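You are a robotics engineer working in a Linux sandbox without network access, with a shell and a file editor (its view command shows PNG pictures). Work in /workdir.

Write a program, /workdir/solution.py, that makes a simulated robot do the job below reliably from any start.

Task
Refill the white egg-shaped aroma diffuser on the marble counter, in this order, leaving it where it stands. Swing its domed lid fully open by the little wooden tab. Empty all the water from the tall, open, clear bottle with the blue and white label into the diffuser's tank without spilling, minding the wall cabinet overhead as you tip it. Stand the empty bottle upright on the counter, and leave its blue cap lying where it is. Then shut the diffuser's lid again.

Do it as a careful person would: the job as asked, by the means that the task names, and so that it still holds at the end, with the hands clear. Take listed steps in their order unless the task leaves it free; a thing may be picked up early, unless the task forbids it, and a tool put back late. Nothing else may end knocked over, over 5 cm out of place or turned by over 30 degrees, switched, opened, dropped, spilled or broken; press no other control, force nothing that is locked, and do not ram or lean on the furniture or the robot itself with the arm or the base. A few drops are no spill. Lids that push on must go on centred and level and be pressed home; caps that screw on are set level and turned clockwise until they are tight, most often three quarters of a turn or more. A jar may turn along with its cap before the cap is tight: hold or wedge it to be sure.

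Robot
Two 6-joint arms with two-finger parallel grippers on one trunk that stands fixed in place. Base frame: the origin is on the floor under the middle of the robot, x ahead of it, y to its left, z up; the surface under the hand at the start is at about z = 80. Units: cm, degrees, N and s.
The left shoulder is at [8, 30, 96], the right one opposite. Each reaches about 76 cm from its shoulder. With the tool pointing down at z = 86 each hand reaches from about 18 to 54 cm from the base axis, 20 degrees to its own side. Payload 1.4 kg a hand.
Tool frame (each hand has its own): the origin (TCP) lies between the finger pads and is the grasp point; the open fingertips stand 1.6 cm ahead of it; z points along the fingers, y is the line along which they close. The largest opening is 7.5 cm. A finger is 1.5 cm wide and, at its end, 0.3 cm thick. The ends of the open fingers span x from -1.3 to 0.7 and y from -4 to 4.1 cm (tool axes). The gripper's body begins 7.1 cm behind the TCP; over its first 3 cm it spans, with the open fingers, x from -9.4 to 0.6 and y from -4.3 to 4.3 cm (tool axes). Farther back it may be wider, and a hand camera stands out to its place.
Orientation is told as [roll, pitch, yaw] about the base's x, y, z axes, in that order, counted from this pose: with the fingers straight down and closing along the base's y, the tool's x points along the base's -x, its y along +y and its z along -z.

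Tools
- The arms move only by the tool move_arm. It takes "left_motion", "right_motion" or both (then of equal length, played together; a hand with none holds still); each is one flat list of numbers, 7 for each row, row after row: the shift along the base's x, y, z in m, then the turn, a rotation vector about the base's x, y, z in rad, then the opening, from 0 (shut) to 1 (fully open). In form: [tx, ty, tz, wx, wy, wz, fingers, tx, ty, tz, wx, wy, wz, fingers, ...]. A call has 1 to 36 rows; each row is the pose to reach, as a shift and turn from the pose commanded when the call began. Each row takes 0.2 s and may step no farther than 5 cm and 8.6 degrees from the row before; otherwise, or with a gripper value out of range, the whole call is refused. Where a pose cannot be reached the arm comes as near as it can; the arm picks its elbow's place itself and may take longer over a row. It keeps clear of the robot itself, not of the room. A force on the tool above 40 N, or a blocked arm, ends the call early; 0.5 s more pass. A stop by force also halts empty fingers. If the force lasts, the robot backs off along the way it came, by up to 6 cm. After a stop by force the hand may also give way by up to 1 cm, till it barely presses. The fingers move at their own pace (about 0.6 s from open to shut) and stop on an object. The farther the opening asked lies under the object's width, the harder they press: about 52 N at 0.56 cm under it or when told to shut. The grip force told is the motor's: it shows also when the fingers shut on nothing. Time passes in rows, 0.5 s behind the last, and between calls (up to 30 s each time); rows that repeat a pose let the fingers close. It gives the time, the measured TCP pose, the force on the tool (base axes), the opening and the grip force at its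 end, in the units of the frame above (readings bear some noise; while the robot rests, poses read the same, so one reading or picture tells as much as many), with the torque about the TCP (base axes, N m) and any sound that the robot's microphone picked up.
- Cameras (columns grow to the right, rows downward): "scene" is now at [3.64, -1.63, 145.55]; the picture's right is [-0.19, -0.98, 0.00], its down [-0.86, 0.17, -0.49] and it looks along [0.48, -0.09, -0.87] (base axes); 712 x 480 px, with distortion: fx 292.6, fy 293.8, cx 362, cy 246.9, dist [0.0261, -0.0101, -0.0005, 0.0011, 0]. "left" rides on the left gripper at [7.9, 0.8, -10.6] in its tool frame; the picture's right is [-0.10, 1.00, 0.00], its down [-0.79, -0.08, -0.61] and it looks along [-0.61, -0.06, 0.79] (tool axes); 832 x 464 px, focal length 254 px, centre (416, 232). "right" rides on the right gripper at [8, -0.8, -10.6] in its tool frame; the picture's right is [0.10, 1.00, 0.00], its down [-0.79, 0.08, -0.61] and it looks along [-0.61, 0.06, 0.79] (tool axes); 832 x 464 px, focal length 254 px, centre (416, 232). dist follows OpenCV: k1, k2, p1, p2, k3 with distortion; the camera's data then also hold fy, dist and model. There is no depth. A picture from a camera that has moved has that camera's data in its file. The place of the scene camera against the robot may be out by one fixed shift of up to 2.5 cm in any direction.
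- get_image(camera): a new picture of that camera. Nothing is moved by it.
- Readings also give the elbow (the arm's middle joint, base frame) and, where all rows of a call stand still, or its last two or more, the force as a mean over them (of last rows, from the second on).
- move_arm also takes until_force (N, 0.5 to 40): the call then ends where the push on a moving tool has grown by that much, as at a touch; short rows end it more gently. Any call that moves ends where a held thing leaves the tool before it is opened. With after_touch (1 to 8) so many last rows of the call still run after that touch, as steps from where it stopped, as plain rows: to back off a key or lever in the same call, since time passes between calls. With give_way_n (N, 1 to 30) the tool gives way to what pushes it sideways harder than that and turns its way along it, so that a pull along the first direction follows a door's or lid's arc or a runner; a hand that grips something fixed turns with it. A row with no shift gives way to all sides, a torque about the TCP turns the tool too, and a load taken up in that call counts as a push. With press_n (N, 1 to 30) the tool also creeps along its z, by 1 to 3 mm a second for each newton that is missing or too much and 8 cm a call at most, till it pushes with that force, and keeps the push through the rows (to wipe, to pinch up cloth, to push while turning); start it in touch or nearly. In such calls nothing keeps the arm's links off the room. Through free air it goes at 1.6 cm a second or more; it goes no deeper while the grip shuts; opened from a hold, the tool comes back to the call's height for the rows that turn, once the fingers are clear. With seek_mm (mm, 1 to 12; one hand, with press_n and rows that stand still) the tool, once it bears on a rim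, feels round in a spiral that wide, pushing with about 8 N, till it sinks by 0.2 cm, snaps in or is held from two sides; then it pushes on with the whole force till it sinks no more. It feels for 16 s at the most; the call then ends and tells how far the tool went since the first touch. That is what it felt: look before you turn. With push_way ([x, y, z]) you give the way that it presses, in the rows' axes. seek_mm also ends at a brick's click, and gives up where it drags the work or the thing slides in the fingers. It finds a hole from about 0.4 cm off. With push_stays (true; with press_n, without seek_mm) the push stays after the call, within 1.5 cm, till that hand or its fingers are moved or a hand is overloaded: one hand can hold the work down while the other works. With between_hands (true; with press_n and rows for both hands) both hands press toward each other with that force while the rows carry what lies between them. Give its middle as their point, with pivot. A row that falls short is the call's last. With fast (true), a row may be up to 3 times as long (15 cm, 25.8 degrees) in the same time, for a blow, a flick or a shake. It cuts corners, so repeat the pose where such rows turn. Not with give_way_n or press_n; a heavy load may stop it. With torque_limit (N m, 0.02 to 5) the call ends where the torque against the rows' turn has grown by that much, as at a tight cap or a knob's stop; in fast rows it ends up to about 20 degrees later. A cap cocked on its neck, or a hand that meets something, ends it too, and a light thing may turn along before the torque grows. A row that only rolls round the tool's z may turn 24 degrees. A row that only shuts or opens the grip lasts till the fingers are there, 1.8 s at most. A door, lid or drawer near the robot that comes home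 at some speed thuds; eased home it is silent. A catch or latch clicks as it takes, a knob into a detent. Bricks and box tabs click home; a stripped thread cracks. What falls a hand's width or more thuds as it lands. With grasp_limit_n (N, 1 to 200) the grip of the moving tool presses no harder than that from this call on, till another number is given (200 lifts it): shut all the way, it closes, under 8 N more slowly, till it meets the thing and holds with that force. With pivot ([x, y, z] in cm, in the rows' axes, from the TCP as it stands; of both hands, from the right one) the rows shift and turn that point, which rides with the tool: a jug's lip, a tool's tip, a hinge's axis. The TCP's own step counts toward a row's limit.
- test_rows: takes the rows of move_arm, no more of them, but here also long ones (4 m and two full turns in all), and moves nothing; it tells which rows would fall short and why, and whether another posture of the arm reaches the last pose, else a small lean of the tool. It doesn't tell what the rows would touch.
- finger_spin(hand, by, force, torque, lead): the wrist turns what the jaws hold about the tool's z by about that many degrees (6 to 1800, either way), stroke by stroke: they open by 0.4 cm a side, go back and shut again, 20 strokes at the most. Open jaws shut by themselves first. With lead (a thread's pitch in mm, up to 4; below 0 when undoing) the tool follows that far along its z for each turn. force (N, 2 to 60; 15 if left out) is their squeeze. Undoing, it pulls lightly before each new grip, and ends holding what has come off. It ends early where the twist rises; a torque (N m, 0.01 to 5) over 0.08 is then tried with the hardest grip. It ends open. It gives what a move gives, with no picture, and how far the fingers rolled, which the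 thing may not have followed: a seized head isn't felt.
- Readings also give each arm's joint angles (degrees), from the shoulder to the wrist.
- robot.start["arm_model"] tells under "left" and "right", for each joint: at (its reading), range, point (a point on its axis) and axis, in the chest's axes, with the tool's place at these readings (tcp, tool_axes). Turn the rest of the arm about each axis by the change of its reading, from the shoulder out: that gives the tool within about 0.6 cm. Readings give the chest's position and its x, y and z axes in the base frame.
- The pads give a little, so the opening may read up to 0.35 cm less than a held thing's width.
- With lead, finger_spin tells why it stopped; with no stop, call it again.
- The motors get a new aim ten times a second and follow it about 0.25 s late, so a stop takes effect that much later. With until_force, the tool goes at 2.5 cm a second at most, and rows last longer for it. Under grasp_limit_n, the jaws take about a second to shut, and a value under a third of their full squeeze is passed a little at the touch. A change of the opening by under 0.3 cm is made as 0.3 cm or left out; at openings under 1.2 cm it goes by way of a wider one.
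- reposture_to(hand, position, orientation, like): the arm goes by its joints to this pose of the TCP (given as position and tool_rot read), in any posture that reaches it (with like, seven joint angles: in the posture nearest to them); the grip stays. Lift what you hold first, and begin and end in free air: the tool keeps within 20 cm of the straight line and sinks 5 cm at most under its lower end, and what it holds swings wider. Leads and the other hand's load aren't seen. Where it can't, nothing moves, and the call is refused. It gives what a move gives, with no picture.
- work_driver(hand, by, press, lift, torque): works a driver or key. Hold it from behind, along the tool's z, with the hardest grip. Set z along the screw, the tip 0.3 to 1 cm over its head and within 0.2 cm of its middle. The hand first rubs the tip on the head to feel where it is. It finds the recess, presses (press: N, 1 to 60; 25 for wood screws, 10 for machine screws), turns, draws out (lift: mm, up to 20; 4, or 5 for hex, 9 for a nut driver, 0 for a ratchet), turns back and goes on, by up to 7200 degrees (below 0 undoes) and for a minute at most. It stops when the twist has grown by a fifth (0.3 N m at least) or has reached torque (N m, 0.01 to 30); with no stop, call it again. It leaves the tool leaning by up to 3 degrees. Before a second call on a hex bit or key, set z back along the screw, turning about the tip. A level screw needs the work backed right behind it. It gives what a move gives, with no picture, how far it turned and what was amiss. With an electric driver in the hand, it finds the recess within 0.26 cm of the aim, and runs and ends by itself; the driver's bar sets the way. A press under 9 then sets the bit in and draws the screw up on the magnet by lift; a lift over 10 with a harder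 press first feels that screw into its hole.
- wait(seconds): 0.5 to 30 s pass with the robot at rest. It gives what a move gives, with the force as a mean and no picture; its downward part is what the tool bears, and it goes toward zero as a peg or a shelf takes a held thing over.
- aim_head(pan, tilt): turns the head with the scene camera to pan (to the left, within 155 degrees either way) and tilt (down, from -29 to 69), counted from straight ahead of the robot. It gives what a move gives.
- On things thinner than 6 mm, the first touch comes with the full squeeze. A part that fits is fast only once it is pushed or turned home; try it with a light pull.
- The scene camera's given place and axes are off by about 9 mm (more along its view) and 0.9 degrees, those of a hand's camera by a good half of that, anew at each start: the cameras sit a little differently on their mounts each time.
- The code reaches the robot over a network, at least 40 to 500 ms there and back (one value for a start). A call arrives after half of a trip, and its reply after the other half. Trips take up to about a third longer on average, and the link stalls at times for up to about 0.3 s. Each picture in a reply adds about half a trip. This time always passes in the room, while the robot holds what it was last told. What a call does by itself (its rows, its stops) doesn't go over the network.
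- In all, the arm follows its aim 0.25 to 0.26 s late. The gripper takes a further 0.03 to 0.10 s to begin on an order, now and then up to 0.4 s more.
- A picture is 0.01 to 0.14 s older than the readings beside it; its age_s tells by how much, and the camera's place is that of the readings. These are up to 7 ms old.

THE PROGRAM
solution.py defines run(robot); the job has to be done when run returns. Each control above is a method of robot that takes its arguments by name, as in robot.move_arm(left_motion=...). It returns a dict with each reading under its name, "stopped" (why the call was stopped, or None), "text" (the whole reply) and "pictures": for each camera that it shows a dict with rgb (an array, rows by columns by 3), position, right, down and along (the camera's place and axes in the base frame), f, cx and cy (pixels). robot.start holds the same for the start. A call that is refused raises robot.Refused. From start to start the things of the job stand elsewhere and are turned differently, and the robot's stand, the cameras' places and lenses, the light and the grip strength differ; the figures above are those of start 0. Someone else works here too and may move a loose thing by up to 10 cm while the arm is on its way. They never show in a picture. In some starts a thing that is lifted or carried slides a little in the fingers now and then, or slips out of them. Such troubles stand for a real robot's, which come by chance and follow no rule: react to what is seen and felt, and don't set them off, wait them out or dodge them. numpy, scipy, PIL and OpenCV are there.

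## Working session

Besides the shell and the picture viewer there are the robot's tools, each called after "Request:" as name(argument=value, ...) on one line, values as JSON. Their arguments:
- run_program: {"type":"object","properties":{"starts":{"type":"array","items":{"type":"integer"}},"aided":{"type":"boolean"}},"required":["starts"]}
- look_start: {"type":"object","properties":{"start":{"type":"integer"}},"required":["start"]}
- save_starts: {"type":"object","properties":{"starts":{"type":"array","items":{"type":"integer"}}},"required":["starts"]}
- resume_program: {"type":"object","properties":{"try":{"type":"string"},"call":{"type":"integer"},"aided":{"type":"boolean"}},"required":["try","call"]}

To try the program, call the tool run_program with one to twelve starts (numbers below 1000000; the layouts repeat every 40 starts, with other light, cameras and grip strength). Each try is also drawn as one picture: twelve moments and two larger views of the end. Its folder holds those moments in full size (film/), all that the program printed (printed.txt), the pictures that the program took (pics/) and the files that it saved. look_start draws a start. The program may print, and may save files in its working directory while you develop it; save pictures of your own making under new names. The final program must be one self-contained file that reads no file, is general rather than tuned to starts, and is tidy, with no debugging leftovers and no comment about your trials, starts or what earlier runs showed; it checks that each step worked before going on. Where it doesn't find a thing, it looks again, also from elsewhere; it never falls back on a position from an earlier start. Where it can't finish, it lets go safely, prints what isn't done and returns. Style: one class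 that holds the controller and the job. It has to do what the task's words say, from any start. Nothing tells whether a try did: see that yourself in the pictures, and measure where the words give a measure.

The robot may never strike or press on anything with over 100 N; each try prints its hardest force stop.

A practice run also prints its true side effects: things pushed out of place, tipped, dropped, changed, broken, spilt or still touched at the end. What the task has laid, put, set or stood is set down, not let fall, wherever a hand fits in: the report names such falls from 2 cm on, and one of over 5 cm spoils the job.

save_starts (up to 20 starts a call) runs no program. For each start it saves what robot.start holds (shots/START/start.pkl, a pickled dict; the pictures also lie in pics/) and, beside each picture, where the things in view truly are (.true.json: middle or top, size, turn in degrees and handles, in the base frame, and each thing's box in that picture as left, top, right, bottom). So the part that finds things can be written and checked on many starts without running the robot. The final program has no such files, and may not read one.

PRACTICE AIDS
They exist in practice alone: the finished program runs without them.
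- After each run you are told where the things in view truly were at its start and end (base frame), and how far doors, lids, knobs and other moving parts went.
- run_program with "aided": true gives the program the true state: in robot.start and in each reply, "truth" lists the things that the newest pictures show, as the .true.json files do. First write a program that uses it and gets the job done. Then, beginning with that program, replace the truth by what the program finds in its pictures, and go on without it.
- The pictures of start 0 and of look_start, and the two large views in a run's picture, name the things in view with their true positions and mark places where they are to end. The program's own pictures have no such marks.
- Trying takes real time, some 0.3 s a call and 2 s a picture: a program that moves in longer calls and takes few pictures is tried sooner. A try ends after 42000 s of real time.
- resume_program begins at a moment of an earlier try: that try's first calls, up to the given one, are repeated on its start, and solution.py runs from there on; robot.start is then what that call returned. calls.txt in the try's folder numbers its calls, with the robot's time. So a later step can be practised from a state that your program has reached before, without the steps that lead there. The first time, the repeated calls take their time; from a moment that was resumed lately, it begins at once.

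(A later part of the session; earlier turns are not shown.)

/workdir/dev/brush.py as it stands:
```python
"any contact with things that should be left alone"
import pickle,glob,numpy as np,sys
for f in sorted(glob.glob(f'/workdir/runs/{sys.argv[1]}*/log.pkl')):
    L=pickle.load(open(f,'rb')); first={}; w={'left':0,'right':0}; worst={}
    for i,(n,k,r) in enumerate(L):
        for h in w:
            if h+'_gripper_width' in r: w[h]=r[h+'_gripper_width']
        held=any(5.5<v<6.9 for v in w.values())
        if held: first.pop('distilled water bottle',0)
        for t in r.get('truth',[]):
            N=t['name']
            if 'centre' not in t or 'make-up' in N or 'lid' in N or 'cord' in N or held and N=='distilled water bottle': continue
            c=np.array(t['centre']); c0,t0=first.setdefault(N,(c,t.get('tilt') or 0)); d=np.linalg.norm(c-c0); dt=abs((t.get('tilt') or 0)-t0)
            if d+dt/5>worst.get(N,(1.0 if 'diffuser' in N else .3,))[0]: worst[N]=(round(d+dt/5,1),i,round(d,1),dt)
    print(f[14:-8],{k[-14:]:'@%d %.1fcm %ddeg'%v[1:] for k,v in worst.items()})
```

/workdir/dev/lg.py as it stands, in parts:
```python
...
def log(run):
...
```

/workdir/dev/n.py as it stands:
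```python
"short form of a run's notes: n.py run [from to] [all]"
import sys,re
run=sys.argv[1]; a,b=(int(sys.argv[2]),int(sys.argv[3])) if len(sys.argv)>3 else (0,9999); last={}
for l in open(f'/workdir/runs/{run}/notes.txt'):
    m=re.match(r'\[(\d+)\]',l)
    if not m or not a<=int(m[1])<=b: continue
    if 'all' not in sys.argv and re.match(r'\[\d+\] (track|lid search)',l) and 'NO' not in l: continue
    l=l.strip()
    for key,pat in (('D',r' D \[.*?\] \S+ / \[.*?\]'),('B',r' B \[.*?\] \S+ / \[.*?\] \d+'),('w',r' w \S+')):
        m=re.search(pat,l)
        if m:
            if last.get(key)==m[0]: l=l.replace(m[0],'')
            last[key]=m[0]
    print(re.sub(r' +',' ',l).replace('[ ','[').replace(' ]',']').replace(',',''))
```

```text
truly, at the start (base frame, cm): aroma diffuser lid middle [56.3, -15.9, 92.0], turned to -0.0 degrees (shut 0.0, open 105.0); distilled water bottle middle [32.0, -11.4, 89.4], turned 142.0 degrees; aroma diffuser middle [56.3, -16.0, 85.5], turned -157.0 degrees; distilled water bottle cap middle [33.0, -20.0, 80.8], turned 90.0 degrees; body lotion bottle middle [50.0, -46.5, 88.7], turned -100.0 degrees; hair dryer middle [58.5, 41.5, 83.4], turned -99.0 degrees; straightener arm middle [45.2, 6.5, 85.1], turned to 9.0 degrees (shut 0.0, open 9.0); aroma diffuser key middle [53.8, -10.1, 82.0], slid to -0.0 (shut 0.0, open 0.3); pegs drawer middle [47.0, -31.5, 63.9], slid to 0.0 (shut 0.0, open 39.0); heat mat middle [47.0, 6.5, 80.2], turned -90.0 degrees; hair straightener middle [47.3, 6.5, 82.1], turned -90.0 degrees; face cloths drawer middle [47.0, 18.5, 63.9], slid to 0.0 (shut 0.0, open 39.0); make-up brush middle [66.0, -42.7, 88.4], turned 85.0 degrees; make-up brush middle [64.8, -46.7, 87.4], turned -169.0 degrees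; hair dryer cord middle [68.2, 37.1, 82.2]; straightener key middle [58.0, 6.5, 84.1], slid to -0.0 (shut 0.0, open 0.3)
truly, at the end (base frame, cm): aroma diffuser lid middle [56.1, -16.0, 92.0], turned to -0.0 degrees (shut 0.0, open 105.0); distilled water bottle middle [32.4, -12.2, 89.4], turned 144.0 degrees; aroma diffuser middle [56.2, -16.1, 85.5], turned -155.0 degrees; dressing counter top [34.0, 68.5, 80.0], turned -90.0 degrees; distilled water bottle cap middle [33.0, -20.0, 80.8], turned 90.0 degrees; body lotion bottle pump middle [49.2, -46.4, 99.7], slid to -0.0 (shut 0.0, open 1.4); body lotion bottle middle [50.0, -46.5, 88.7], turned -100.0 degrees; straightener arm middle [45.2, 6.5, 85.1], turned to 9.0 degrees (shut 0.0, open 9.0); hair dryer middle [58.5, 41.5, 83.4], turned -99.0 degrees; aroma diffuser key middle [53.5, -10.2, 82.0], slid to -0.0 (shut 0.0, open 0.3); heat mat middle [47.0, 6.5, 80.2], turned -90.0 degrees; hair towel middle [35.2, 63.3, 80.3], its own corners [[27.3, 73.6, 80.3], [26.7, 53.9, 80.3], [42.5, 53.2, 80.3], [43.2, 72.8, 80.3]], 100% lying open; hair straightener middle [47.3, 6.5, 82.1], turned -90.0 degrees; hair dryer switch middle [60.7, 45.6, 85.1], turned to -0.0 degrees (shut 0.0, open 50.0); make-up brush middle [66.0, -42.7, 88.4], turned 85.0 degrees; make-up brush middle [64.8, -46.7, 87.4], turned -169.0 degrees
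truly, parts that move: aroma diffuser lid turns from 0 (shut) to 105 (open) degrees: -0 at the start, -0 to 105 on the way, -0 at the end; straightener arm turns from 0 (shut) to 9 (open) degrees: 9 at the start, 9 to 9 on the way, 9 at the end; aroma diffuser key slides from 0 (shut) to 3 (open) mm: -0 at the start, -0 to -0 on the way, -0 at the end; pegs drawer slides from 0 (shut) to 390 (open) mm: 0 at the start, 0 to 0 on the way, 0 at the end; face cloths drawer slides from 0 (shut) to 390 (open) mm: 0 at the start, 0 to 0 on the way, 0 at the end; straightener key slides from 0 (shut) to 3 (open) mm: -0 at the start, -0 to -0 on the way, -0 at the end; body lotion bottle pump slides from 0 (shut) to 14 (open) mm: -0 at the start, -0 to -0 on the way, -0 at the end; hair dryer switch turns from 0 (shut) to 50 (open) degrees: -0 at the start, -0 to -0 on the way, -0 at the end
The diffuser is refilled and shut, and the bottle stands on the counter.

start 94: the program ran to its end; ended at 271 s after 201 calls; force stops 0; side effects: none; picture: runs/029_start94/film.png
truly, at the start (base frame, cm): aroma diffuser lid middle [57.1, -14.9, 92.0], turned to -0.0 degrees (shut 0.0, open 105.0); distilled water bottle middle [32.8, -5.0, 89.4], turned -143.0 degrees; aroma diffuser middle [57.2, -14.9, 85.5], turned -96.0 degrees; body lotion bottle middle [45.0, -41.5, 88.7], turned -100.0 degrees; body lotion bottle pump middle [44.2, -41.4, 99.7], slid to -0.0 (shut 0.0, open 1.4); straightener arm middle [40.2, 11.5, 85.1], turned to 9.0 degrees (shut 0.0, open 9.0); hair straightener middle [42.3, 11.5, 82.1], turned -90.0 degrees; heat mat middle [42.0, 11.5, 80.2], turned -90.0 degrees; aroma diffuser key middle [50.8, -14.3, 82.0], slid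 to -0.0 (shut 0.0, open 0.3); distilled water bottle cap middle [28.0, -15.0, 80.8], turned 90.0 degrees; hair dryer middle [53.5, 46.5, 83.4], turned -99.0 degrees; make-up brush middle [59.8, -41.7, 87.4], turned -169.0 degrees; straightener key middle [53.0, 11.5, 84.1], slid to -0.0 (shut 0.0, open 0.3); brush pot middle [61.0, -40.5, 84.8], turned 90.0 degrees; pegs drawer middle [42.0, -26.5, 63.9], slid to 0.0 (shut 0.0, open 39.0); hair spray can middle [65.0, -28.5, 89.8], turned -95.0 degrees
truly, at the end (base frame, cm): aroma diffuser lid middle [58.3, -14.6, 92.0], turned to -0.0 degrees (shut 0.0, open 105.0); distilled water bottle middle [33.5, -4.3, 89.4], turned -137.0 degrees; aroma diffuser middle [58.4, -14.6, 85.5], turned -95.0 degrees; body lotion bottle pump middle [44.2, -41.4, 99.7], slid to -0.0 (shut 0.0, open 1.4); body lotion bottle middle [45.0, -41.5, 88.7], turned -100.0 degrees; distilled water bottle cap middle [28.0, -15.0, 80.8], turned 90.0 degrees; straightener arm middle [40.2, 11.5, 85.1], turned to 9.0 degrees (shut 0.0, open 9.0); hair straightener middle [42.3, 11.5, 82.1], turned -90.0 degrees; heat mat middle [42.0, 11.5, 80.2], turned -90.0 degrees; hair dryer middle [53.5, 46.5, 83.4], turned -99.0 degrees; make-up brush middle [59.8, -41.7, 87.4], turned -169.0 degrees; make-up brush middle [61.0, -37.7, 88.4], turned 85.0 degrees; aroma diffuser key middle [52.1, -14.1, 82.0], slid to -0.0 (shut 0.0, open 0.3); straightener key middle [53.0, 11.5, 84.1], slid to -0.0 (shut 0.0, open 0.3); hair spray can cap middle [65.0, -28.5, 100.0], turned -95.0 degrees; hair dryer switch middle [55.7, 50.6, 85.1], turned to -0.0 degrees (shut 0.0, open 50.0)
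truly, parts that move: aroma diffuser lid turns from 0 (shut) to 105 (open) degrees: -0 at the start, -0 to 105 on the way, -0 at the end; body lotion bottle pump slides from 0 (shut) to 14 (open) mm: -0 at the start, -0 to -0 on the way, -0 at the end; straightener arm turns from 0 (shut) to 9 (open) degrees: 9 at the start, 9 to 9 on the way, 9 at the end; aroma diffuser key slides from 0 (shut) to 3 (open) mm: -0 at the start, -0 to -0 on the way, -0 at the end; straightener key slides from 0 (shut) to 3 (open) mm: -0 at the start, -0 to -0 on the way, -0 at the end; pegs drawer slides from 0 (shut) to 390 (open) mm: 0 at the start, 0 to 0 on the way, 0 at the end; face cloths drawer slides from 0 (shut) to 390 (open) mm: 0 at the start, 0 to 0 on the way, 0 at the end; hair dryer switch turns from 0 (shut) to 50 (open) degrees: -0 at the start, -0 to -0 on the way, -0 at the end
The diffuser is refilled and shut, and the bottle stands on the counter.
```

```bash
cd /workdir; cp -r src src_029; cd dev; cat lg.py; for s in 81 104 94; do python -c "
from lg import *
log('029_start$s')"; done; ls ../runs | tail -20; ls ../runs/029_start81 ../runs/029_start81/pics | head -20; python brush.py 029
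```

```text
import pickle,cv2,glob,numpy as np
import os,shutil
def log(run):
    if not os.path.isdir(f'/workdir/keep/{run}'): shutil.copytree(f'/workdir/runs/{run}'+'/pics',f'/workdir/keep/{run}')
    L=pickle.load(open(f'/workdir/runs/{run}/log.pkl','rb')); F=[f for f in sorted(glob.glob(f'/workdir/keep/{run}/*.png')) if '/000_' not in f]
    for i,(n,k,r) in enumerate(L):
        for c,p in r.get('pictures',{}).items():
            f=F.pop(0) if i else f'/workdir/keep/{run}/000_{c}.png'; assert c in f.split('/')[-1]
            if 'rgb' not in p: p['rgb']=np.ascontiguousarray(cv2.imread(f)[...,::-1])
            else: assert (p['rgb']==cv2.imread(f)[...,::-1]).all()
    return L
028_start53
028_start54
028_start58
028_start59
028_start67
028_start68
028_start72
028_start73
029_start104
029_start105
029_start108
029_start113
029_start81
029_start82
029_start85
029_start87
029_start90
029_start91
029_start94
029_start96
../runs/029_start81:
calls.txt
film
film.png
log.pkl
notes.txt
pics
printed.txt
solution.py

../runs/029_start81/pics:
000_left.json
000_left.png
000_right.json
000_right.png
000_scene.json
000_scene.png
002_scene.json
002_scene.png
012_scene.json
029_start104 {'aroma diffuser': '@54 2.1cm 1deg'}
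029_start105 {}
029_start108 {}
029_start113 {}
029_start81 {'d water bottle': '@121 0.2cm 1deg'}
029_start82 {}
029_start85 {'d water bottle': '@182 0.2cm 1deg'}
029_start87 {'d water bottle': '@180 0.1cm 1deg'}
029_start90 {}
029_start91 {}
029_start94 {'a diffuser key': '@69 1.4cm 0deg', 'aroma diffuser': '@68 1.3cm 2deg'}
029_start96 {}
```

```bash
cd /workdir/dev; python n.py 029_start81 | cut -c1-260
```

```text
[2] search scene bottle 86/118 tab 0/0
[2] search scene diffuser 33/38 tab 9/9
[12] survey r 0 lid -0.0 /0 D [68.6 -16.1 85.5] 0 / [69.3 -15.9] B [47.4 -13.7 89.4] 0 / [47.6 -13.6 89.4] 0 w 0.0 sag0.0 wall 75.5 -60.0
[12] plan right None -1 7.2 [[8.0 40.0 -48.0] [0.0 16.0 -36.0]]
[16] track scene diffuser 16/20 tab 0/0 NO
[24] close in r 0 lid -0.0 /0 B [47.4 -13.7 89.4] 0 / [47.9 -13.7 89.4] 0 w 7.48 miss [0.1 0.3 0.1] sag0.2
[26] track right diffuser 17/31 tab 0/0 NO
[27] track scene diffuser 2/2 tab 0/0 NO
[28] close in r 0 lid -0.0 /0 miss [-0. 0.2 -0.] sag0.2
[29] push r 0 lid 5.3 /0 D [68.7 -16.0 85.5] 0 / [69.3 -15.9] miss [-0.2 0.4 -0.6] sag0.2 seen -2 0.00 true 5.3
[33] push r 0 lid 13.0 /10 miss [-0.3 0.5 -0.7] sag0.0 seen -2 0.00 true 13.0
[37] push r 0 lid 23.7 /21 D [68.9 -16.1 85.5] 0 / [69.3 -15.9] miss [-0.1 0.5 -0.5] sag0.0 seen 26 0.22 true 23.7
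[41] push r 0 lid 33.4 /32 miss [-0.2 0.5 -0.6] sag0.0 seen 36 0.33 true 33.4
[45] push r 0 lid 45.1 /42 miss [-0.2 0.7 -0.4] sag0.0 seen 48 0.50 true 45.1
[49] push r 0 lid 54.6 /52 D [68.9 -16.1 85.5] 1 / [69.3 -15.9] miss [-0.2 0.6 -0.3] sag0.0 seen 58 0.49 true 54.6
[53] push r 0 lid 65.5 /63 D [68.9 -16.2 85.6] 1 / [69.3 -15.9] miss [-0.1 0.5 -0.1] sag0.0 seen 70 0.55 true 65.6
[57] push r 0 lid 74.2 /74 D [68.4 -16.6 85.5] 0 / [69.3 -15.9] miss [-0.1 0.7 -0.1] sag0.0 seen 80 0.55 true 74.2
[61] push r 0 lid 85.6 /84 D [68.3 -16.7 85.5] 0 / [69.3 -15.9] miss [0. 0.4 0.1] sag0.0 seen 92 0.55 true 85.6
[65] push r 0 lid 98.2 /94 miss [0.1 0.2 0.1] sag0.0 seen 104 0.55 true 98.2
[69] push r 0 lid 100.0 /105 miss [0.1 0.2 0.2] sag0.0
[77] survey r 0 lid 100.0 /100 D [68.3 -16.7 85.5] 0 / [69. -16.5] B [47.4 -13.7 89.4] 0 / [47.9 -13.6 89.4] 0 w 0.0 sag0.0 wall 75.4 -60.0
[77] plan right 5.8 (array([7.4 0.  2.4]) [12.0 7.0 1.5])
[84] close in r 0 lid 100.0 /100 D [68.3 -16.7 85.5] 0 / [68.8 -16.6] B [47.4 -13.7 89.4] 0 / [47.8 -13.6 89.4] 0 w 7.51 miss [-0.1 0.1 -0.1] sag0.0
[86] close in r 0 lid 100.0 /100 B [47.4 -13.7 89.4] 0 / [47.8 -13.7 89.4] 0 miss [0.2 0.1 0.2] sag0.0
[92] lifted r 0 lid 100.0 /100 B [48.0 -13.8 92.9] 1 / [47.7 -13.6 93.] 2 w 6.32 sag1.3
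[93] plan 3.1 [[10.0 -50.0 0.0 0.0] [0.0 -50.0 0.3 0.0] [-2.8 -50.0 0.3 -0.0] [-10.0 -50.0 1.1 -0.2] [-17.2 -50.0 4.0 -0.4]]
[99] track scene diffuser 10/12 tab 0/0 NO
[100] track left diffuser 18/29 tab 0/0 NO
[101] pour r 44 lid 100.0 /100 D [68.3 -16.7 85.5] 0 / [68.6 -16.7] B [60.5 -9.4 93.1] 44 / [60.1 -9.5 93.6] 43 miss [0.1 -0.2 -0.3] sag1.3
[104] track scene diffuser 11/13 tab 0/0 NO
[107] pour r 68 lid 100.0 /100 B [61.1 -8.9 94.6] 69 / [60.9 -9.1 95.2] 68 miss [-0.2 -0.1 0.1] sag0.9
[109] pour r 127 lid 100.1 /100 B [64.3 -10.3 105.6] 130 / [64.3 -11. 106.1] 129 w 6.29 miss [-0.1 -0.1 0.5] sag1.0
[119] down r 0 lid 100.3 /100 D [68.3 -16.7 85.5] 0 / [68.5 -16.7] B [45.1 -10.5 89.5] 1 / [44.7 -10.5 89.4] 1 sag1.0
[122] stood r 0 lid 100.3 /100 D [68.3 -16.7 85.5] 0 / [68.3 -16.7] B [45.4 -10.4 89.4] 0 / [45.4 -10.3 89.4] 0 w 7.48 sag0.0
[128] survey r 0 lid 100.5 /100 D [68.3 -16.7 85.5] 0 / [68.3 -16.8] B [45.4 -10.4 89.4] 0 / [45.4 -10.4 89.4] 0 w 0.0 sag0.0 wall 74.9 -60.5
[128] plan right (2.0 0.0) 0 0.9 [[0.0 16.0 0.0] [0.0 16.0 0.0]]
[135] close in r 0 lid 100.6 /100 D [68.3 -16.7 85.5] 0 / [68.3 -16.7] miss [0.1 -0. 0.] sag0.0
[138] close in r 0 lid 100.6 /100 D [68.3 -16.7 85.5] 0 / [68.3 -16.8] miss [0. -0. 0.1] sag0.3
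[139] push r 0 lid 99.3 /100 miss [0.1 -0.6 -0.1] sag0.3 seen 100 0.66 true 99.3
[143] push r 0 lid 90.7 /90 miss [0. -0.7 0.] sag0.0 seen 90 0.68 true 90.7
[147] push r 0 lid 79.1 /80 miss [0.1 -0.6 0.1] sag0.0 seen 78 1.16 true 78.8
[151] push r 0 lid 67.4 /70 miss [0.1 -0.4 0.2] sag0.0 seen 68 1.32 true 67.3
[155] push r 0 lid 57.5 /60 miss [0. -0.3 0.3] sag0.0 seen 58 1.39 true 57.5
[159] push r 0 lid 45.8 /50 miss [0.1 -0.2 0.3] sag0.0 seen 46 1.22 true 45.8
[163] push r 0 lid 35.0 /40 miss [0. -0.1 0.3] sag0.0 seen 36 0.84 true 35.0
[167] push r 0 lid 24.4 /30 miss [0. 0.1 0.3] sag0.0 seen 26 0.40 true 24.4
[171] push r 0 lid 14.1 /20 miss [0.1 0. 0.3] sag0.0 seen 14 0.74 true 14.1
[175] push r 0 lid 4.5 /10 miss [0.1 -0. 0.3] sag0.0 seen 4 0.86 true 4.5
[179] push r 0 lid -0.0 /0 miss [0.1 0.1 0.6] sag0.0
[186] survey r 0 lid -0.0 /1 D [68.3 -16.7 85.5] 0 / [68.3 -16.7] sag0.0 wall 74.9 -60.5
```

```bash
cd /workdir; ls runs/029_start81/film keep/029_start81 | grep -v json | tr '\n' ' '
```

```text
keep/029_start81: 000_left.png 000_right.png 000_scene.png 002_scene.png 012_scene.png 013_right.png 014_left.png 019_scene.png 020_scene.png 021_right.png 023_right.png 029_right.png 032_right.png 033_scene.png 034_left.png 036_scene.png 037_right.png 038_left.png 040_scene.png 041_right.png 042_left.png 044_scene.png 045_right.png 046_left.png 048_scene.png 049_right.png 050_left.png 052_scene.png 053_right.png 054_left.png 056_scene.png 057_right.png 058_left.png 060_scene.png 061_right.png 062_left.png 064_scene.png 065_right.png 066_left.png 068_scene.png 069_right.png 070_left.png 072_scene.png 073_right.png 074_left.png 083_scene.png 084_right.png 085_left.png 089_scene.png 091_right.png 093_right.png 096_right.png 099_right.png 103_right.png 104_right.png 107_right.png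 108_right.png 111_right.png 112_scene.png 113_left.png 114_right.png 116_right.png 117_scene.png 118_left.png 124_right.png 128_right.png 131_right.png 134_right.png 139_right.png 144_scene.png 145_right.png 146_left.png 148_scene.png 149_scene.png 151_right.png 153_right.png 156_right.png 159_scene.png 160_right.png 161_left.png 163_scene.png 164_right.png 165_left.png 167_scene.png 168_right.png 169_left.png 171_scene.png 172_right.png 173_left.png 175_scene.png 176_right.png 177_left.png 179_scene.png 180_right.png 181_left.png 183_scene.png 184_right.png 185_left.png 187_scene.png 188_right.png 189_left.png 191_scene.png 192_right.png 193_left.png 195_scene.png 196_right.png 197_left.png 204_scene.png 205_right.png 206_left.png  runs/029_start81/film: 00_0s.png 01_27s.png 02_40s.png 03_54s.png 04_72s.png 05_107s.png 06_127s.png 07_182s.png 08_204s.png 09_215s.png 10_221s.png 11_235s.png 
```

View /workdir/runs/029_start81/film.png

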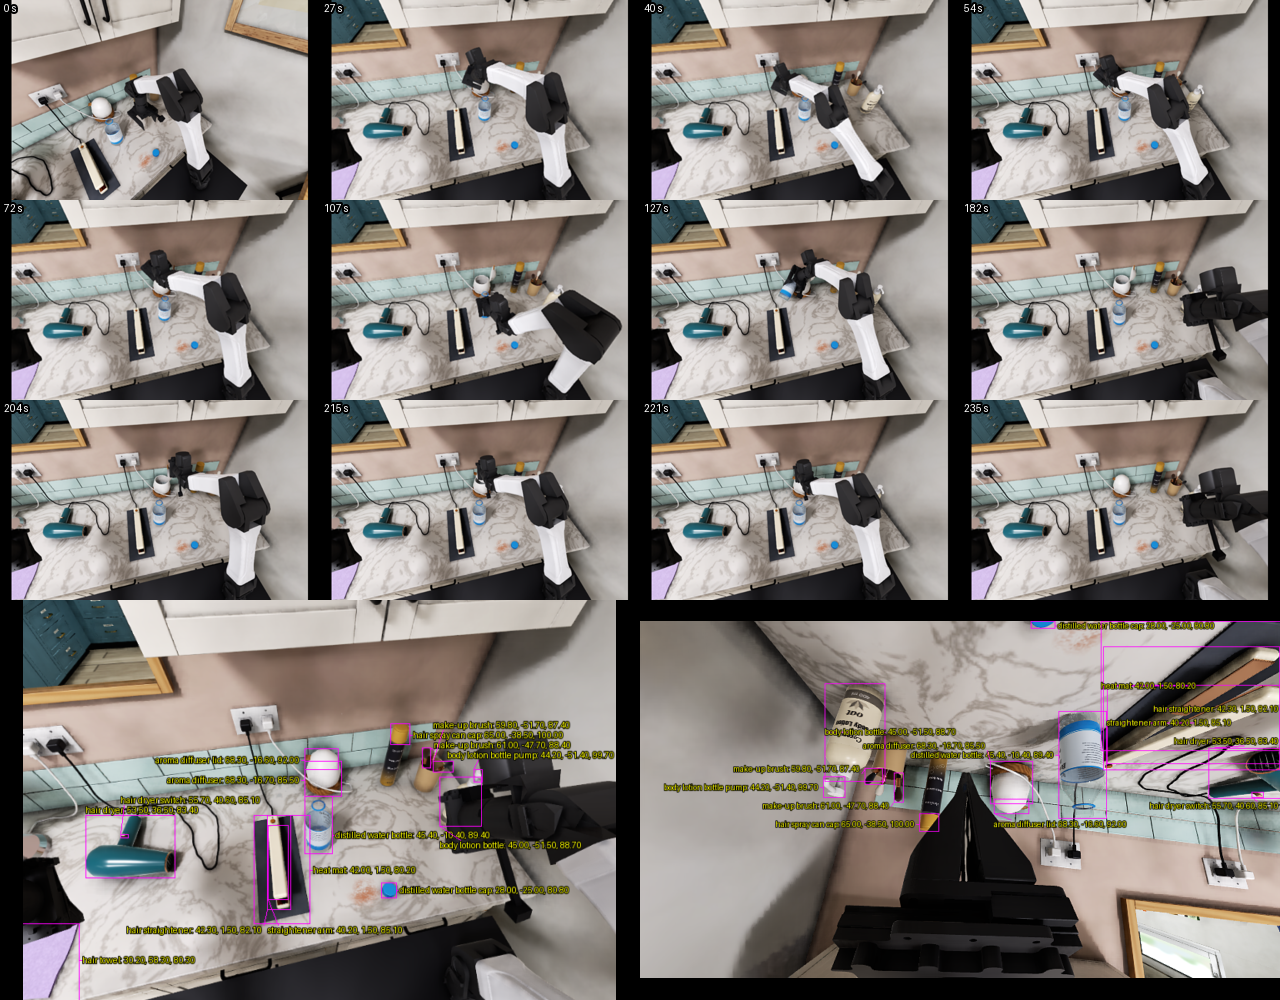

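```bash
cd /workdir/dev; cat ds.py; cat q4.py; python - <<'E'
import cv2,numpy as np
k='/workdir/keep/029_start81/'
ims=[cv2.imread(k+n+'.png') for n in('116_right','124_right','118_left','128_right')]
ims=[(255*(i/255)**.7).astype(np.uint8) for i in ims]
cv2.imwrite('/workdir/v/a.png',np.vstack([np.hstack(ims[:2]),np.hstack(ims[2:])]))
E
```

```text
"ds.py runs: specks between the scene pictures of the surveys before and after the pour"
import sys,re,cv2,numpy as np; sys.path.insert(0,'/workdir'); from mont import mont; from lg import log
import core
ims=[];lab=[]
for run in sys.argv[1:]:
    L=log(run); N=open(f'/workdir/runs/{run}/notes.txt').read(); S=[int(a) for a in re.findall(r'\[(\d+)\] survey',N)]; p=re.findall(r'\[(\d+)\] pour',N)
    if not p or max(S)<int(p[-1]): continue
    a,b=(L[k-2][2]['pictures']['scene'] for k in (max(s for s in S if s<int(p[0])),min(s for s in S if s>int(p[-1]))))
    D=[t for t in L[S[-1]-2][2].get('truth',[]) if t['name']=='aroma diffuser']; D=D[0]['centre'] if D else [*map(float,re.findall(r'survey.*? / \[\s*(\S+)\s+([-\d.]+)',N)[-1]),85]
    c=core.DiffuserRefill.project(core.SimpleNamespace(picture=a),(np.array(a['position']),np.column_stack([a['right'],a['down'],a['along']])),np.array(D)-[0,0,3]).astype(int)
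    A,B=(np.log(x['rgb'].astype(np.float32).mean(2)+20) for x in (a,b)); w=np.eye(2,3,dtype=np.float32); m=np.zeros(A.shape,'uint8'); m[c[1]-70:c[1]+70,c[0]-70:c[0]+70]=1
    w=cv2.findTransformECC(A,B,w,cv2.MOTION_TRANSLATION,(3,30,1e-5),m,1)[1]; B=cv2.warpAffine(B,w,A.shape[::-1],flags=cv2.INTER_CUBIC|cv2.WARP_INVERSE_MAP)
    d=cv2.GaussianBlur(B-A,(0,0),.6); d=(d-cv2.GaussianBlur(d,(0,0),3))[c[1]-70:c[1]+70,c[0]-70:c[0]+70]
    ims.append(cv2.cvtColor(np.clip(d*1500+128,0,255).astype('uint8'),cv2.COLOR_GRAY2BGR)); lab.append(run[9:])
mont(ims,5,'/workdir/v/a.png',1.8,lab)
from why import *
for s in map(int,sys.argv[1:]):
    t=time.time(); j,T=ideal(s); out='%2d %4d'%(s,wrap(j.get('diffuser')[5]/DEG))
    j.state[j.part['lid']]=j.fully_open(); R=[]
    for h in HANDS:
      for g in GRIPS:
        held=j.held_by(g); (c,),(hd,)=j.standing_costs(h,held,j.bottle()[0][None,:2])
        if c<50: p=j.plan_pour(h,held); R.append((p.cost+c,c,p,g,h))
    _,c,p,g,h=min(R,key=lambda r:r[0]); held=j.held_by(g); case=dict(width=6.8,held=held,pouring=True)
    at=np.linspace(0,1,53); Q=j.pour_postures(h,held,along(POUR,at),along(p.choices,at)); G=j.gaps(h,Q,**case); k=G.argmin()
    out+=' %s g%d %.0f+%.1f h%d..%d s%d..%d e%s a%.1f | @%d %s room %.0f'%(h[0],round(g[0]/DEG),c,p.cost,*(p.choices[[7,-1],0]/DEG).round(),*(p.choices[[7,-1],1]/DEG).round(),p.choices[7:,2].round(1),np.abs(p.choices[7:10,3]).max(),along(POUR,at)[k,0]/DEG,why(j,h,Q[k],**case),joint_room(Q).min()/DEG)
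    print(out,flush=True)
```

View /workdir/v/a.png

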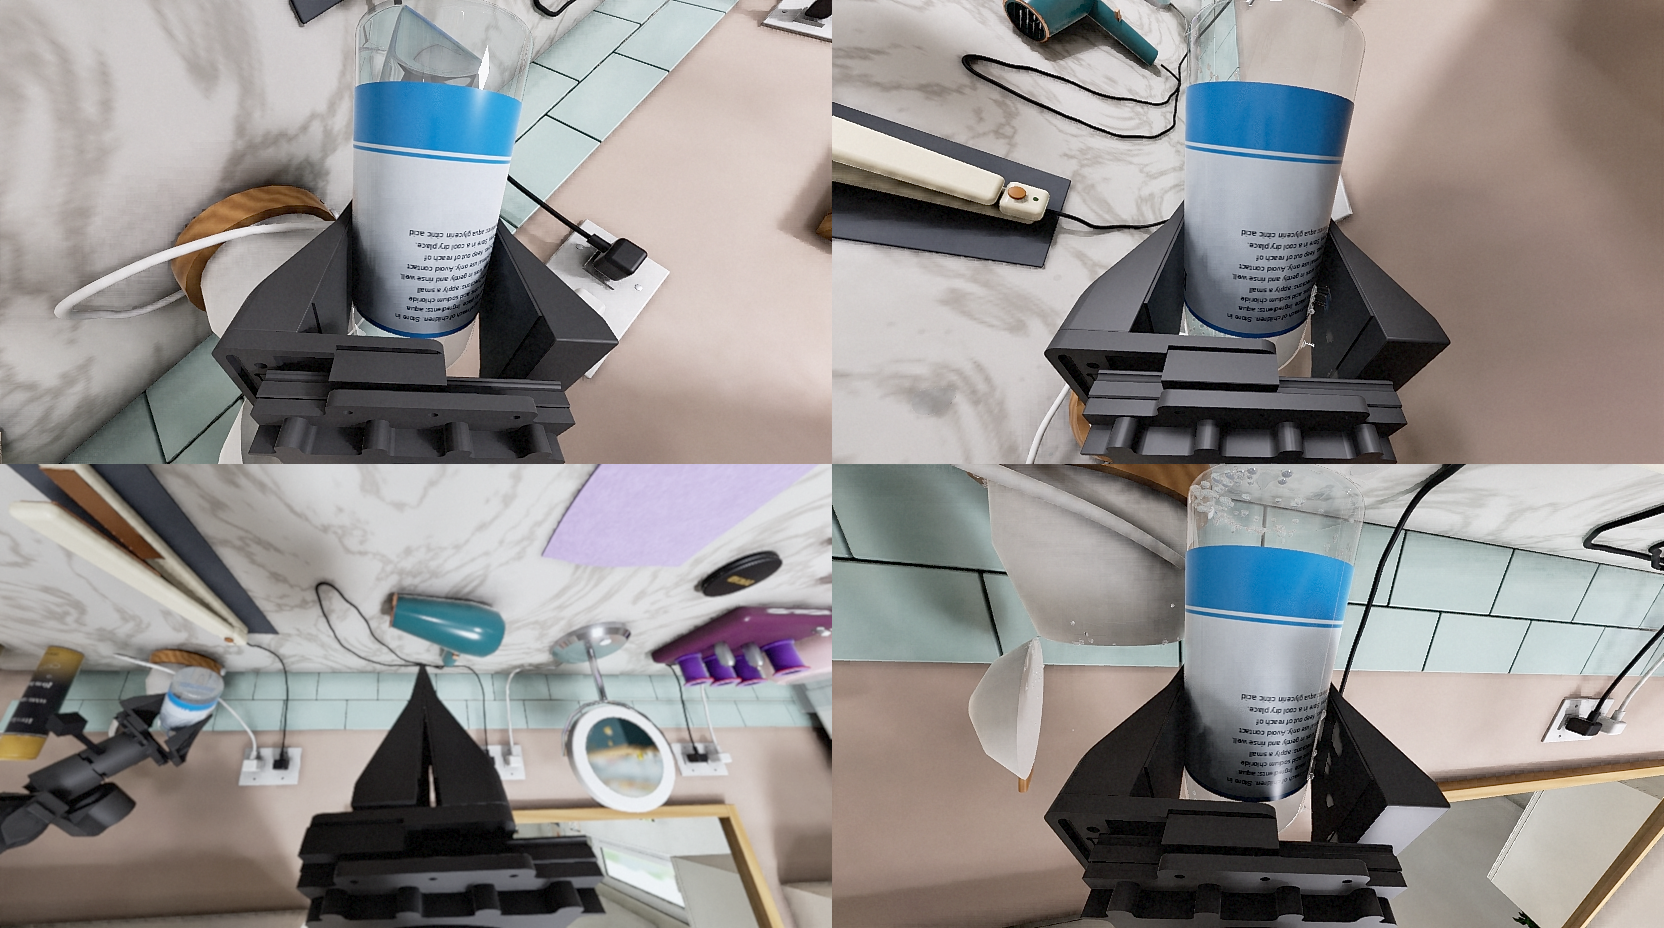

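```bash
cd /workdir/dev; python ds.py $(ls ../runs | grep 029_); python b.py $(ls ../runs | grep 029_) | cut -c1-700; df -h /workdir | tail -1
```

```text
== 029_start104 | 0 D[64.4 -11.3] y-40 t0 | 12 survey lid -0.0 /0 | 12 plan right None 0 1.9 [[40 8 72] [40 32 48]] | 24 !! the right arm was held back on its way | 31 survey lid -0.0 /0 | 31 plan right None 0 2.1 [[32 24 60] [48 32 96]] | 43 D[64.6 -11.5] y-36 t0 | 49 D[64.4 -10.9] y-35 t1 | 51 D[64.2 -9.2] y-26 t1 >8 >17 >26 >34 >43 >54 >68 >69 >69 >69 | 98 survey lid 69.2 /68 | 98 plan right None 0 1.6 [[64 16 60] [64 32 36]] >69 >76 >86 >97 >105 | 137 survey lid 105.0 /103 | 137 plan right 5.4 (array([7.4 0.  2.4]) [52 7 1.5]) | 152 lifted | 153 plan  2.5 [[50 20 0 0] [68.3 40 0 0] [70 40 0 0] [70 40 0.2 0.1] [61.7 40 2.3 0]] | 175 down | 178 stood | 184 survey lid 105.0 /103 | 184 plan 
== 029_start105 | 0 D[62.1 -15.1] y-59 t0 | 12 survey lid -0.0 /0 | 12 plan right None 0 2.4 [[16 8 84] [32 24 -24]] >7 >18 >28 >39 | 38 D[62.4 -15.1] y-55 t0 >50 >61 >73 >85 >96 >105 | 69 survey lid 105.0 /102 | 69 plan right 5.9 (array([7.4 0.  2.4]) [52 7 1.5]) | 87 lifted | 88 plan  3.3 [[30 30 0 0] [30 38.3 0 0] [28.3 41.7 0.2 0] [21.7 48.3 1 0] [11.7 58.3 4 -0.8]] | 110 down | 113 stood | 119 survey lid 105.0 /102 | 119 plan right (2 0.0) 0 0.7 [[16 16 0] [16 16 0]] >103 >92 >80 >70 >58 >47 >34 >23 >14 >2 | 177 survey lid -0.0 /0
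== 029_start108 | 0 D[66.8 -7.7] y73 t0 | 12 survey lid -0.0 /0 | 12 plan right None 1 2.8 [[8 24 -60] [-8 16 -48]] >8 >19 >28 >37 >49 >60 >71 >82 >93 >105 | 80 survey lid 105.0 /103 | 80 plan right 6.7 (array([7.4 0.  2.4]) [68 7 1.5]) | 99 lifted | 100 plan  3.1 [[-10 -50 1 0] [-20 -50 0 0] [-20 -50 0 0] [-20 -50 1 0] [-10 -50 4 -0.8]] | 127 down | 130 stood | 136 survey lid 105.0 /104 | 136 plan right (2 0.0) 0 0.9 [[0 16 0] [0 16 0]] >101 >89 >78 >68 >56 >46 >35 >25 >14 >4 | 193 survey lid -0.0 /1
== 029_start113 | 0 D[63.4 -10.2] y13 t0 | 12 survey lid -0.0 /0 | 12 plan left None 1 2.9 [[-48 16 -60] [-56 8 -24]] >8 >20 >27 >37 >48 >59 >69 >80 >91 >102 | 78 survey lid 105.0 /103 | 78 plan right 10.5 (array([7.4 0.  2.4]) [60 7 1.5]) | 93 lifted | 94 plan  6.8 [[-10 -40 1 0] [-39.4 -40.3 1.4 0.2] [-37.2 -40.3 1.4 0.2] [-29.7 -42.5 2.4 0.8] [-12.5 -49.7 5.4 1.6]] | 119 down | 122 stood | 128 survey lid 105.0 /103 | 128 plan right (2 0.0) 0 0.7 [[56 24 -24] [56 24 -12]] >98 >87 >76 >63 >52 >43 >33 >25 >14 >4 | 186 survey lid -0.0 /0
== 029_start81 | 0 D[68.6 -16.1] y66 t0 | 12 survey lid -0.0 /0 | 12 plan right None -1 7.2 [[8 40 -48] [0 16 -36]] >5 >13 >24 | 41 D[68.9 -16.1] y62 t0 >33 >45 >55 >66 | 57 D[68.4 -16.6] y71 t0 >74 >86 >98 | 77 survey lid 100.0 /100 | 77 plan right 5.8 (array([7.4 0.  2.4]) [12 7 1.5]) | 92 lifted | 93 plan  3.1 [[10 -50 0 0] [0 -50 0.3 0] [-2.8 -50 0.3 -0] [-10 -50 1.1 -0.2] [-17.2 -50 4 -0.4]] | 119 down | 122 stood | 128 survey lid 100.5 /100 | 128 plan right (2 0.0) 0 0.9 [[0 16 0] [0 16 0]] >99 >91 >79 >67 >58 >46 >35 >24 >14 >4 | 186 survey lid -0.0 /1
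== 029_start82 | 0 D[56.3 -16.0] y113 t0 | 12 survey lid -0.0 /-0 | 12 plan right None 0 0.7 [[-40 8 -84] [-40 8 -84]] >10 >19 >29 >40 >51 >62 >72 >84 >95 >105 | 71 survey lid 105.0 /104 | 71 plan left 3.7 (array([8.9 0.  2. ]) [-68 7 1.5]) | 91 lifted | 92 plan  1.0 [[-30 50 0 0] [-30 56 0.1 0] [-30 57.8 0.3 0] [-30 59 0.7 0] [-30 59.9 1.5 0]] | 118 down | 121 stood | 127 survey lid 105.0 /104 | 127 plan right (2 0.0) 0 0.6 [[48 16 0] [48 16 0]] >103 >92 >80 >69 >58 >46 >33 >26 >13 >2 | 184 survey lid -0.0 /0
== 029_start85 | 0 D[68.8 -10.8] y-68 t0 | 12 survey lid -0.0 /0 | 12 plan right None 0 1.8 [[16 24 96] [24 32 108]] >12 >19 | 36 D[69.2 -10.8] y-63 t0 >32 >45 >56 >63 >75 >86 >97 >105 | 77 survey lid 105.0 /103 | 77 plan right 4.8 (array([8.9 0.  2. ]) [36 7 1.5]) | 92 lifted | 93 plan  2.1 [[30 40 0 0.8] [39.9 49.2 0 0.2] [44.9 50.8 0.1 0.1] [45.6 53.2 0.5 0.3] [36.6 59.1 2.5 0.9]] | 114 down | 117 stood | 123 survey lid 105.0 /103 | 123 plan right (2 0.0) 0 1.0 [[8 16 0] [8 16 0]] >103 >93 >82 >72 >59 >49 >35 >25 >15 >3 | 182 survey lid -0.0 /1
== 029_start87 | 0 D[67.6 -10.0] y-96 t0 | 12 survey lid -0.0 /0 | 12 plan right None 0 1.3 [[0 16 96] [-8 32 84]] >8 >18 | 33 D[68.0 -10.2] y-91 t0 >30 >42 >51 >62 >74 >86 >97 >105 | 73 survey lid 105.0 /102 | 73 plan right 4.8 (array([8.9 0.  2. ]) [28 7 1.5]) | 88 lifted | 89 plan  2.3 [[-10 60 0 0] [-5.9 64 0.5 0.6] [-6 66 0.5 0.7] [-5.9 67.8 0.7 0.8] [-3.5 69.6 1.9 0.9]] | 113 down | 116 stood | 122 survey lid 105.0 /103 | 122 plan right (2 0.0) 0 1.1 [[-16 8 -12] [-16 8 0]] >102 >93 >81 >71 >59 >49 >36 >26 >14 >3 | 180 survey lid -0.0 /0
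== 029_start90 | 0 D[71.2 -9.5] y-76 t0 | 12 survey lid -0.0 /0 | 12 plan right None 0 1.4 [[32 16 96] [16 32 96]] >6 >20 | 33 D[71.5 -9.6] y-72 t0 >33 >38 >50 >64 >73 >84 >96 >105 | 72 survey lid 105.0 /103 | 72 plan right 4.6 (array([8.9 0.  2. ]) [92 7 1.5]) | 89 lifted | 90 plan  2.1 [[20 50 0 0] [38.5 50.1 0.1 0] [44.2 50.4 0.2 0] [46.4 51.4 0.6 0] [38.1 56.4 2.6 0.4]] | 114 down | 117 stood | 123 survey lid 105.0 /103 | 123 plan right (2 0.0) 0 1.2 [[0 16 0] [0 16 0]] >104 >94 >84 >71 >60 >49 >38 >25 >14 >3 | 181 survey lid -0.0 /0
== 029_start91 | 0 D[65.8 -13.9] y36 t0 | 12 survey lid -0.0 /0 | 12 plan right None 1 3.1 [[-24 16 -48] [-40 8 -24]] >12 >20 >31 >41 >51 >60 >71 >82 >92 >102 | 80 survey lid 105.0 /103 | 80 plan right 7.8 (array([7.4 0.  2.4]) [84 7 1.5]) | 99 lifted | 100 plan  5.6 [[-10 -30 1 -1.6] [-30 -46.5 0.8 0] [-30 -46.5 1.2 0.1] [-29.4 -43.5 2.3 0.3] [-20 -47.1 4.5 1.3]] | 125 down | 128 stood | 134 survey lid 105.0 /104 | 134 plan right (2 0.0) 0 0.8 [[-16 24 12] [-16 24 12]] >97 >86 >75 >65 >54 >43 >34 >20 >13 >4 | 192 survey lid -0.0 /1
== 029_start94 | 0 D[57.2 -14.9] y174 t0 | 12 survey lid -0.0 /0 | 12 plan right None 0 0.6 [[-8 8 84] [-8 8 72]] | 23 D[57.8 -14.7] y172 t0 >12 >17 >27 >39 >51 >63 >73 >85 >98 | 64 D[58.3 -14.6] y171 t2 >105 | 75 survey lid 105.0 /104 | 75 plan right 3.3 (array([8.9 0.  2. ]) [92 7 1.5]) | 92 lifted | 93 plan  0.3 [[-20 -40 0 0] [-20 -40 0 0] [-20 -40 0 0] [-20 -40 0.1 0] [-20 -40 0.4 0]] | 118 down | 121 stood | 127 survey lid 105.0 /104 | 127 plan right (1.5 3.0) 0 2.4 [[32 48 -48] [40 56 -36]] | 144 D[58.4 -14.7] y175 t0 >86 >86 >80 >70 >61 >48 >36 >25 >14 >3 | 201 survey lid -0.0 /1
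== 029_start96 | 0 D[67.3 -13.6] y-80 t0 | 12 survey lid -0.0 /0 | 12 plan right None 0 1.5 [[8 16 84] [8 32 48]] >10 >19 >27 >38 >50 >62 >72 >83 >96 >105 | 76 survey lid 105.0 /102 | 76 plan right 5.2 (array([7.4 0.  2.4]) [60 7 1.5]) | 92 lifted | 93 plan  2.6 [[10 50 0 0.8] [13.5 53.2 0.3 0.8] [12.4 56.8 0.2 0.8] [10.9 59.1 0.5 0.8] [13.3 60 2.3 1.1]] | 119 down | 122 stood | 128 survey lid 105.0 /103 | 128 plan right (2 0.0) 0 1.0 [[-8 16 0] [-8 16 0]] >103 >93 >83 >71 >60 >48 >35 >23 >16 >3 | 187 survey lid -0.0 /1
/dev/vda        252G  5.6G   76G   7% /
```

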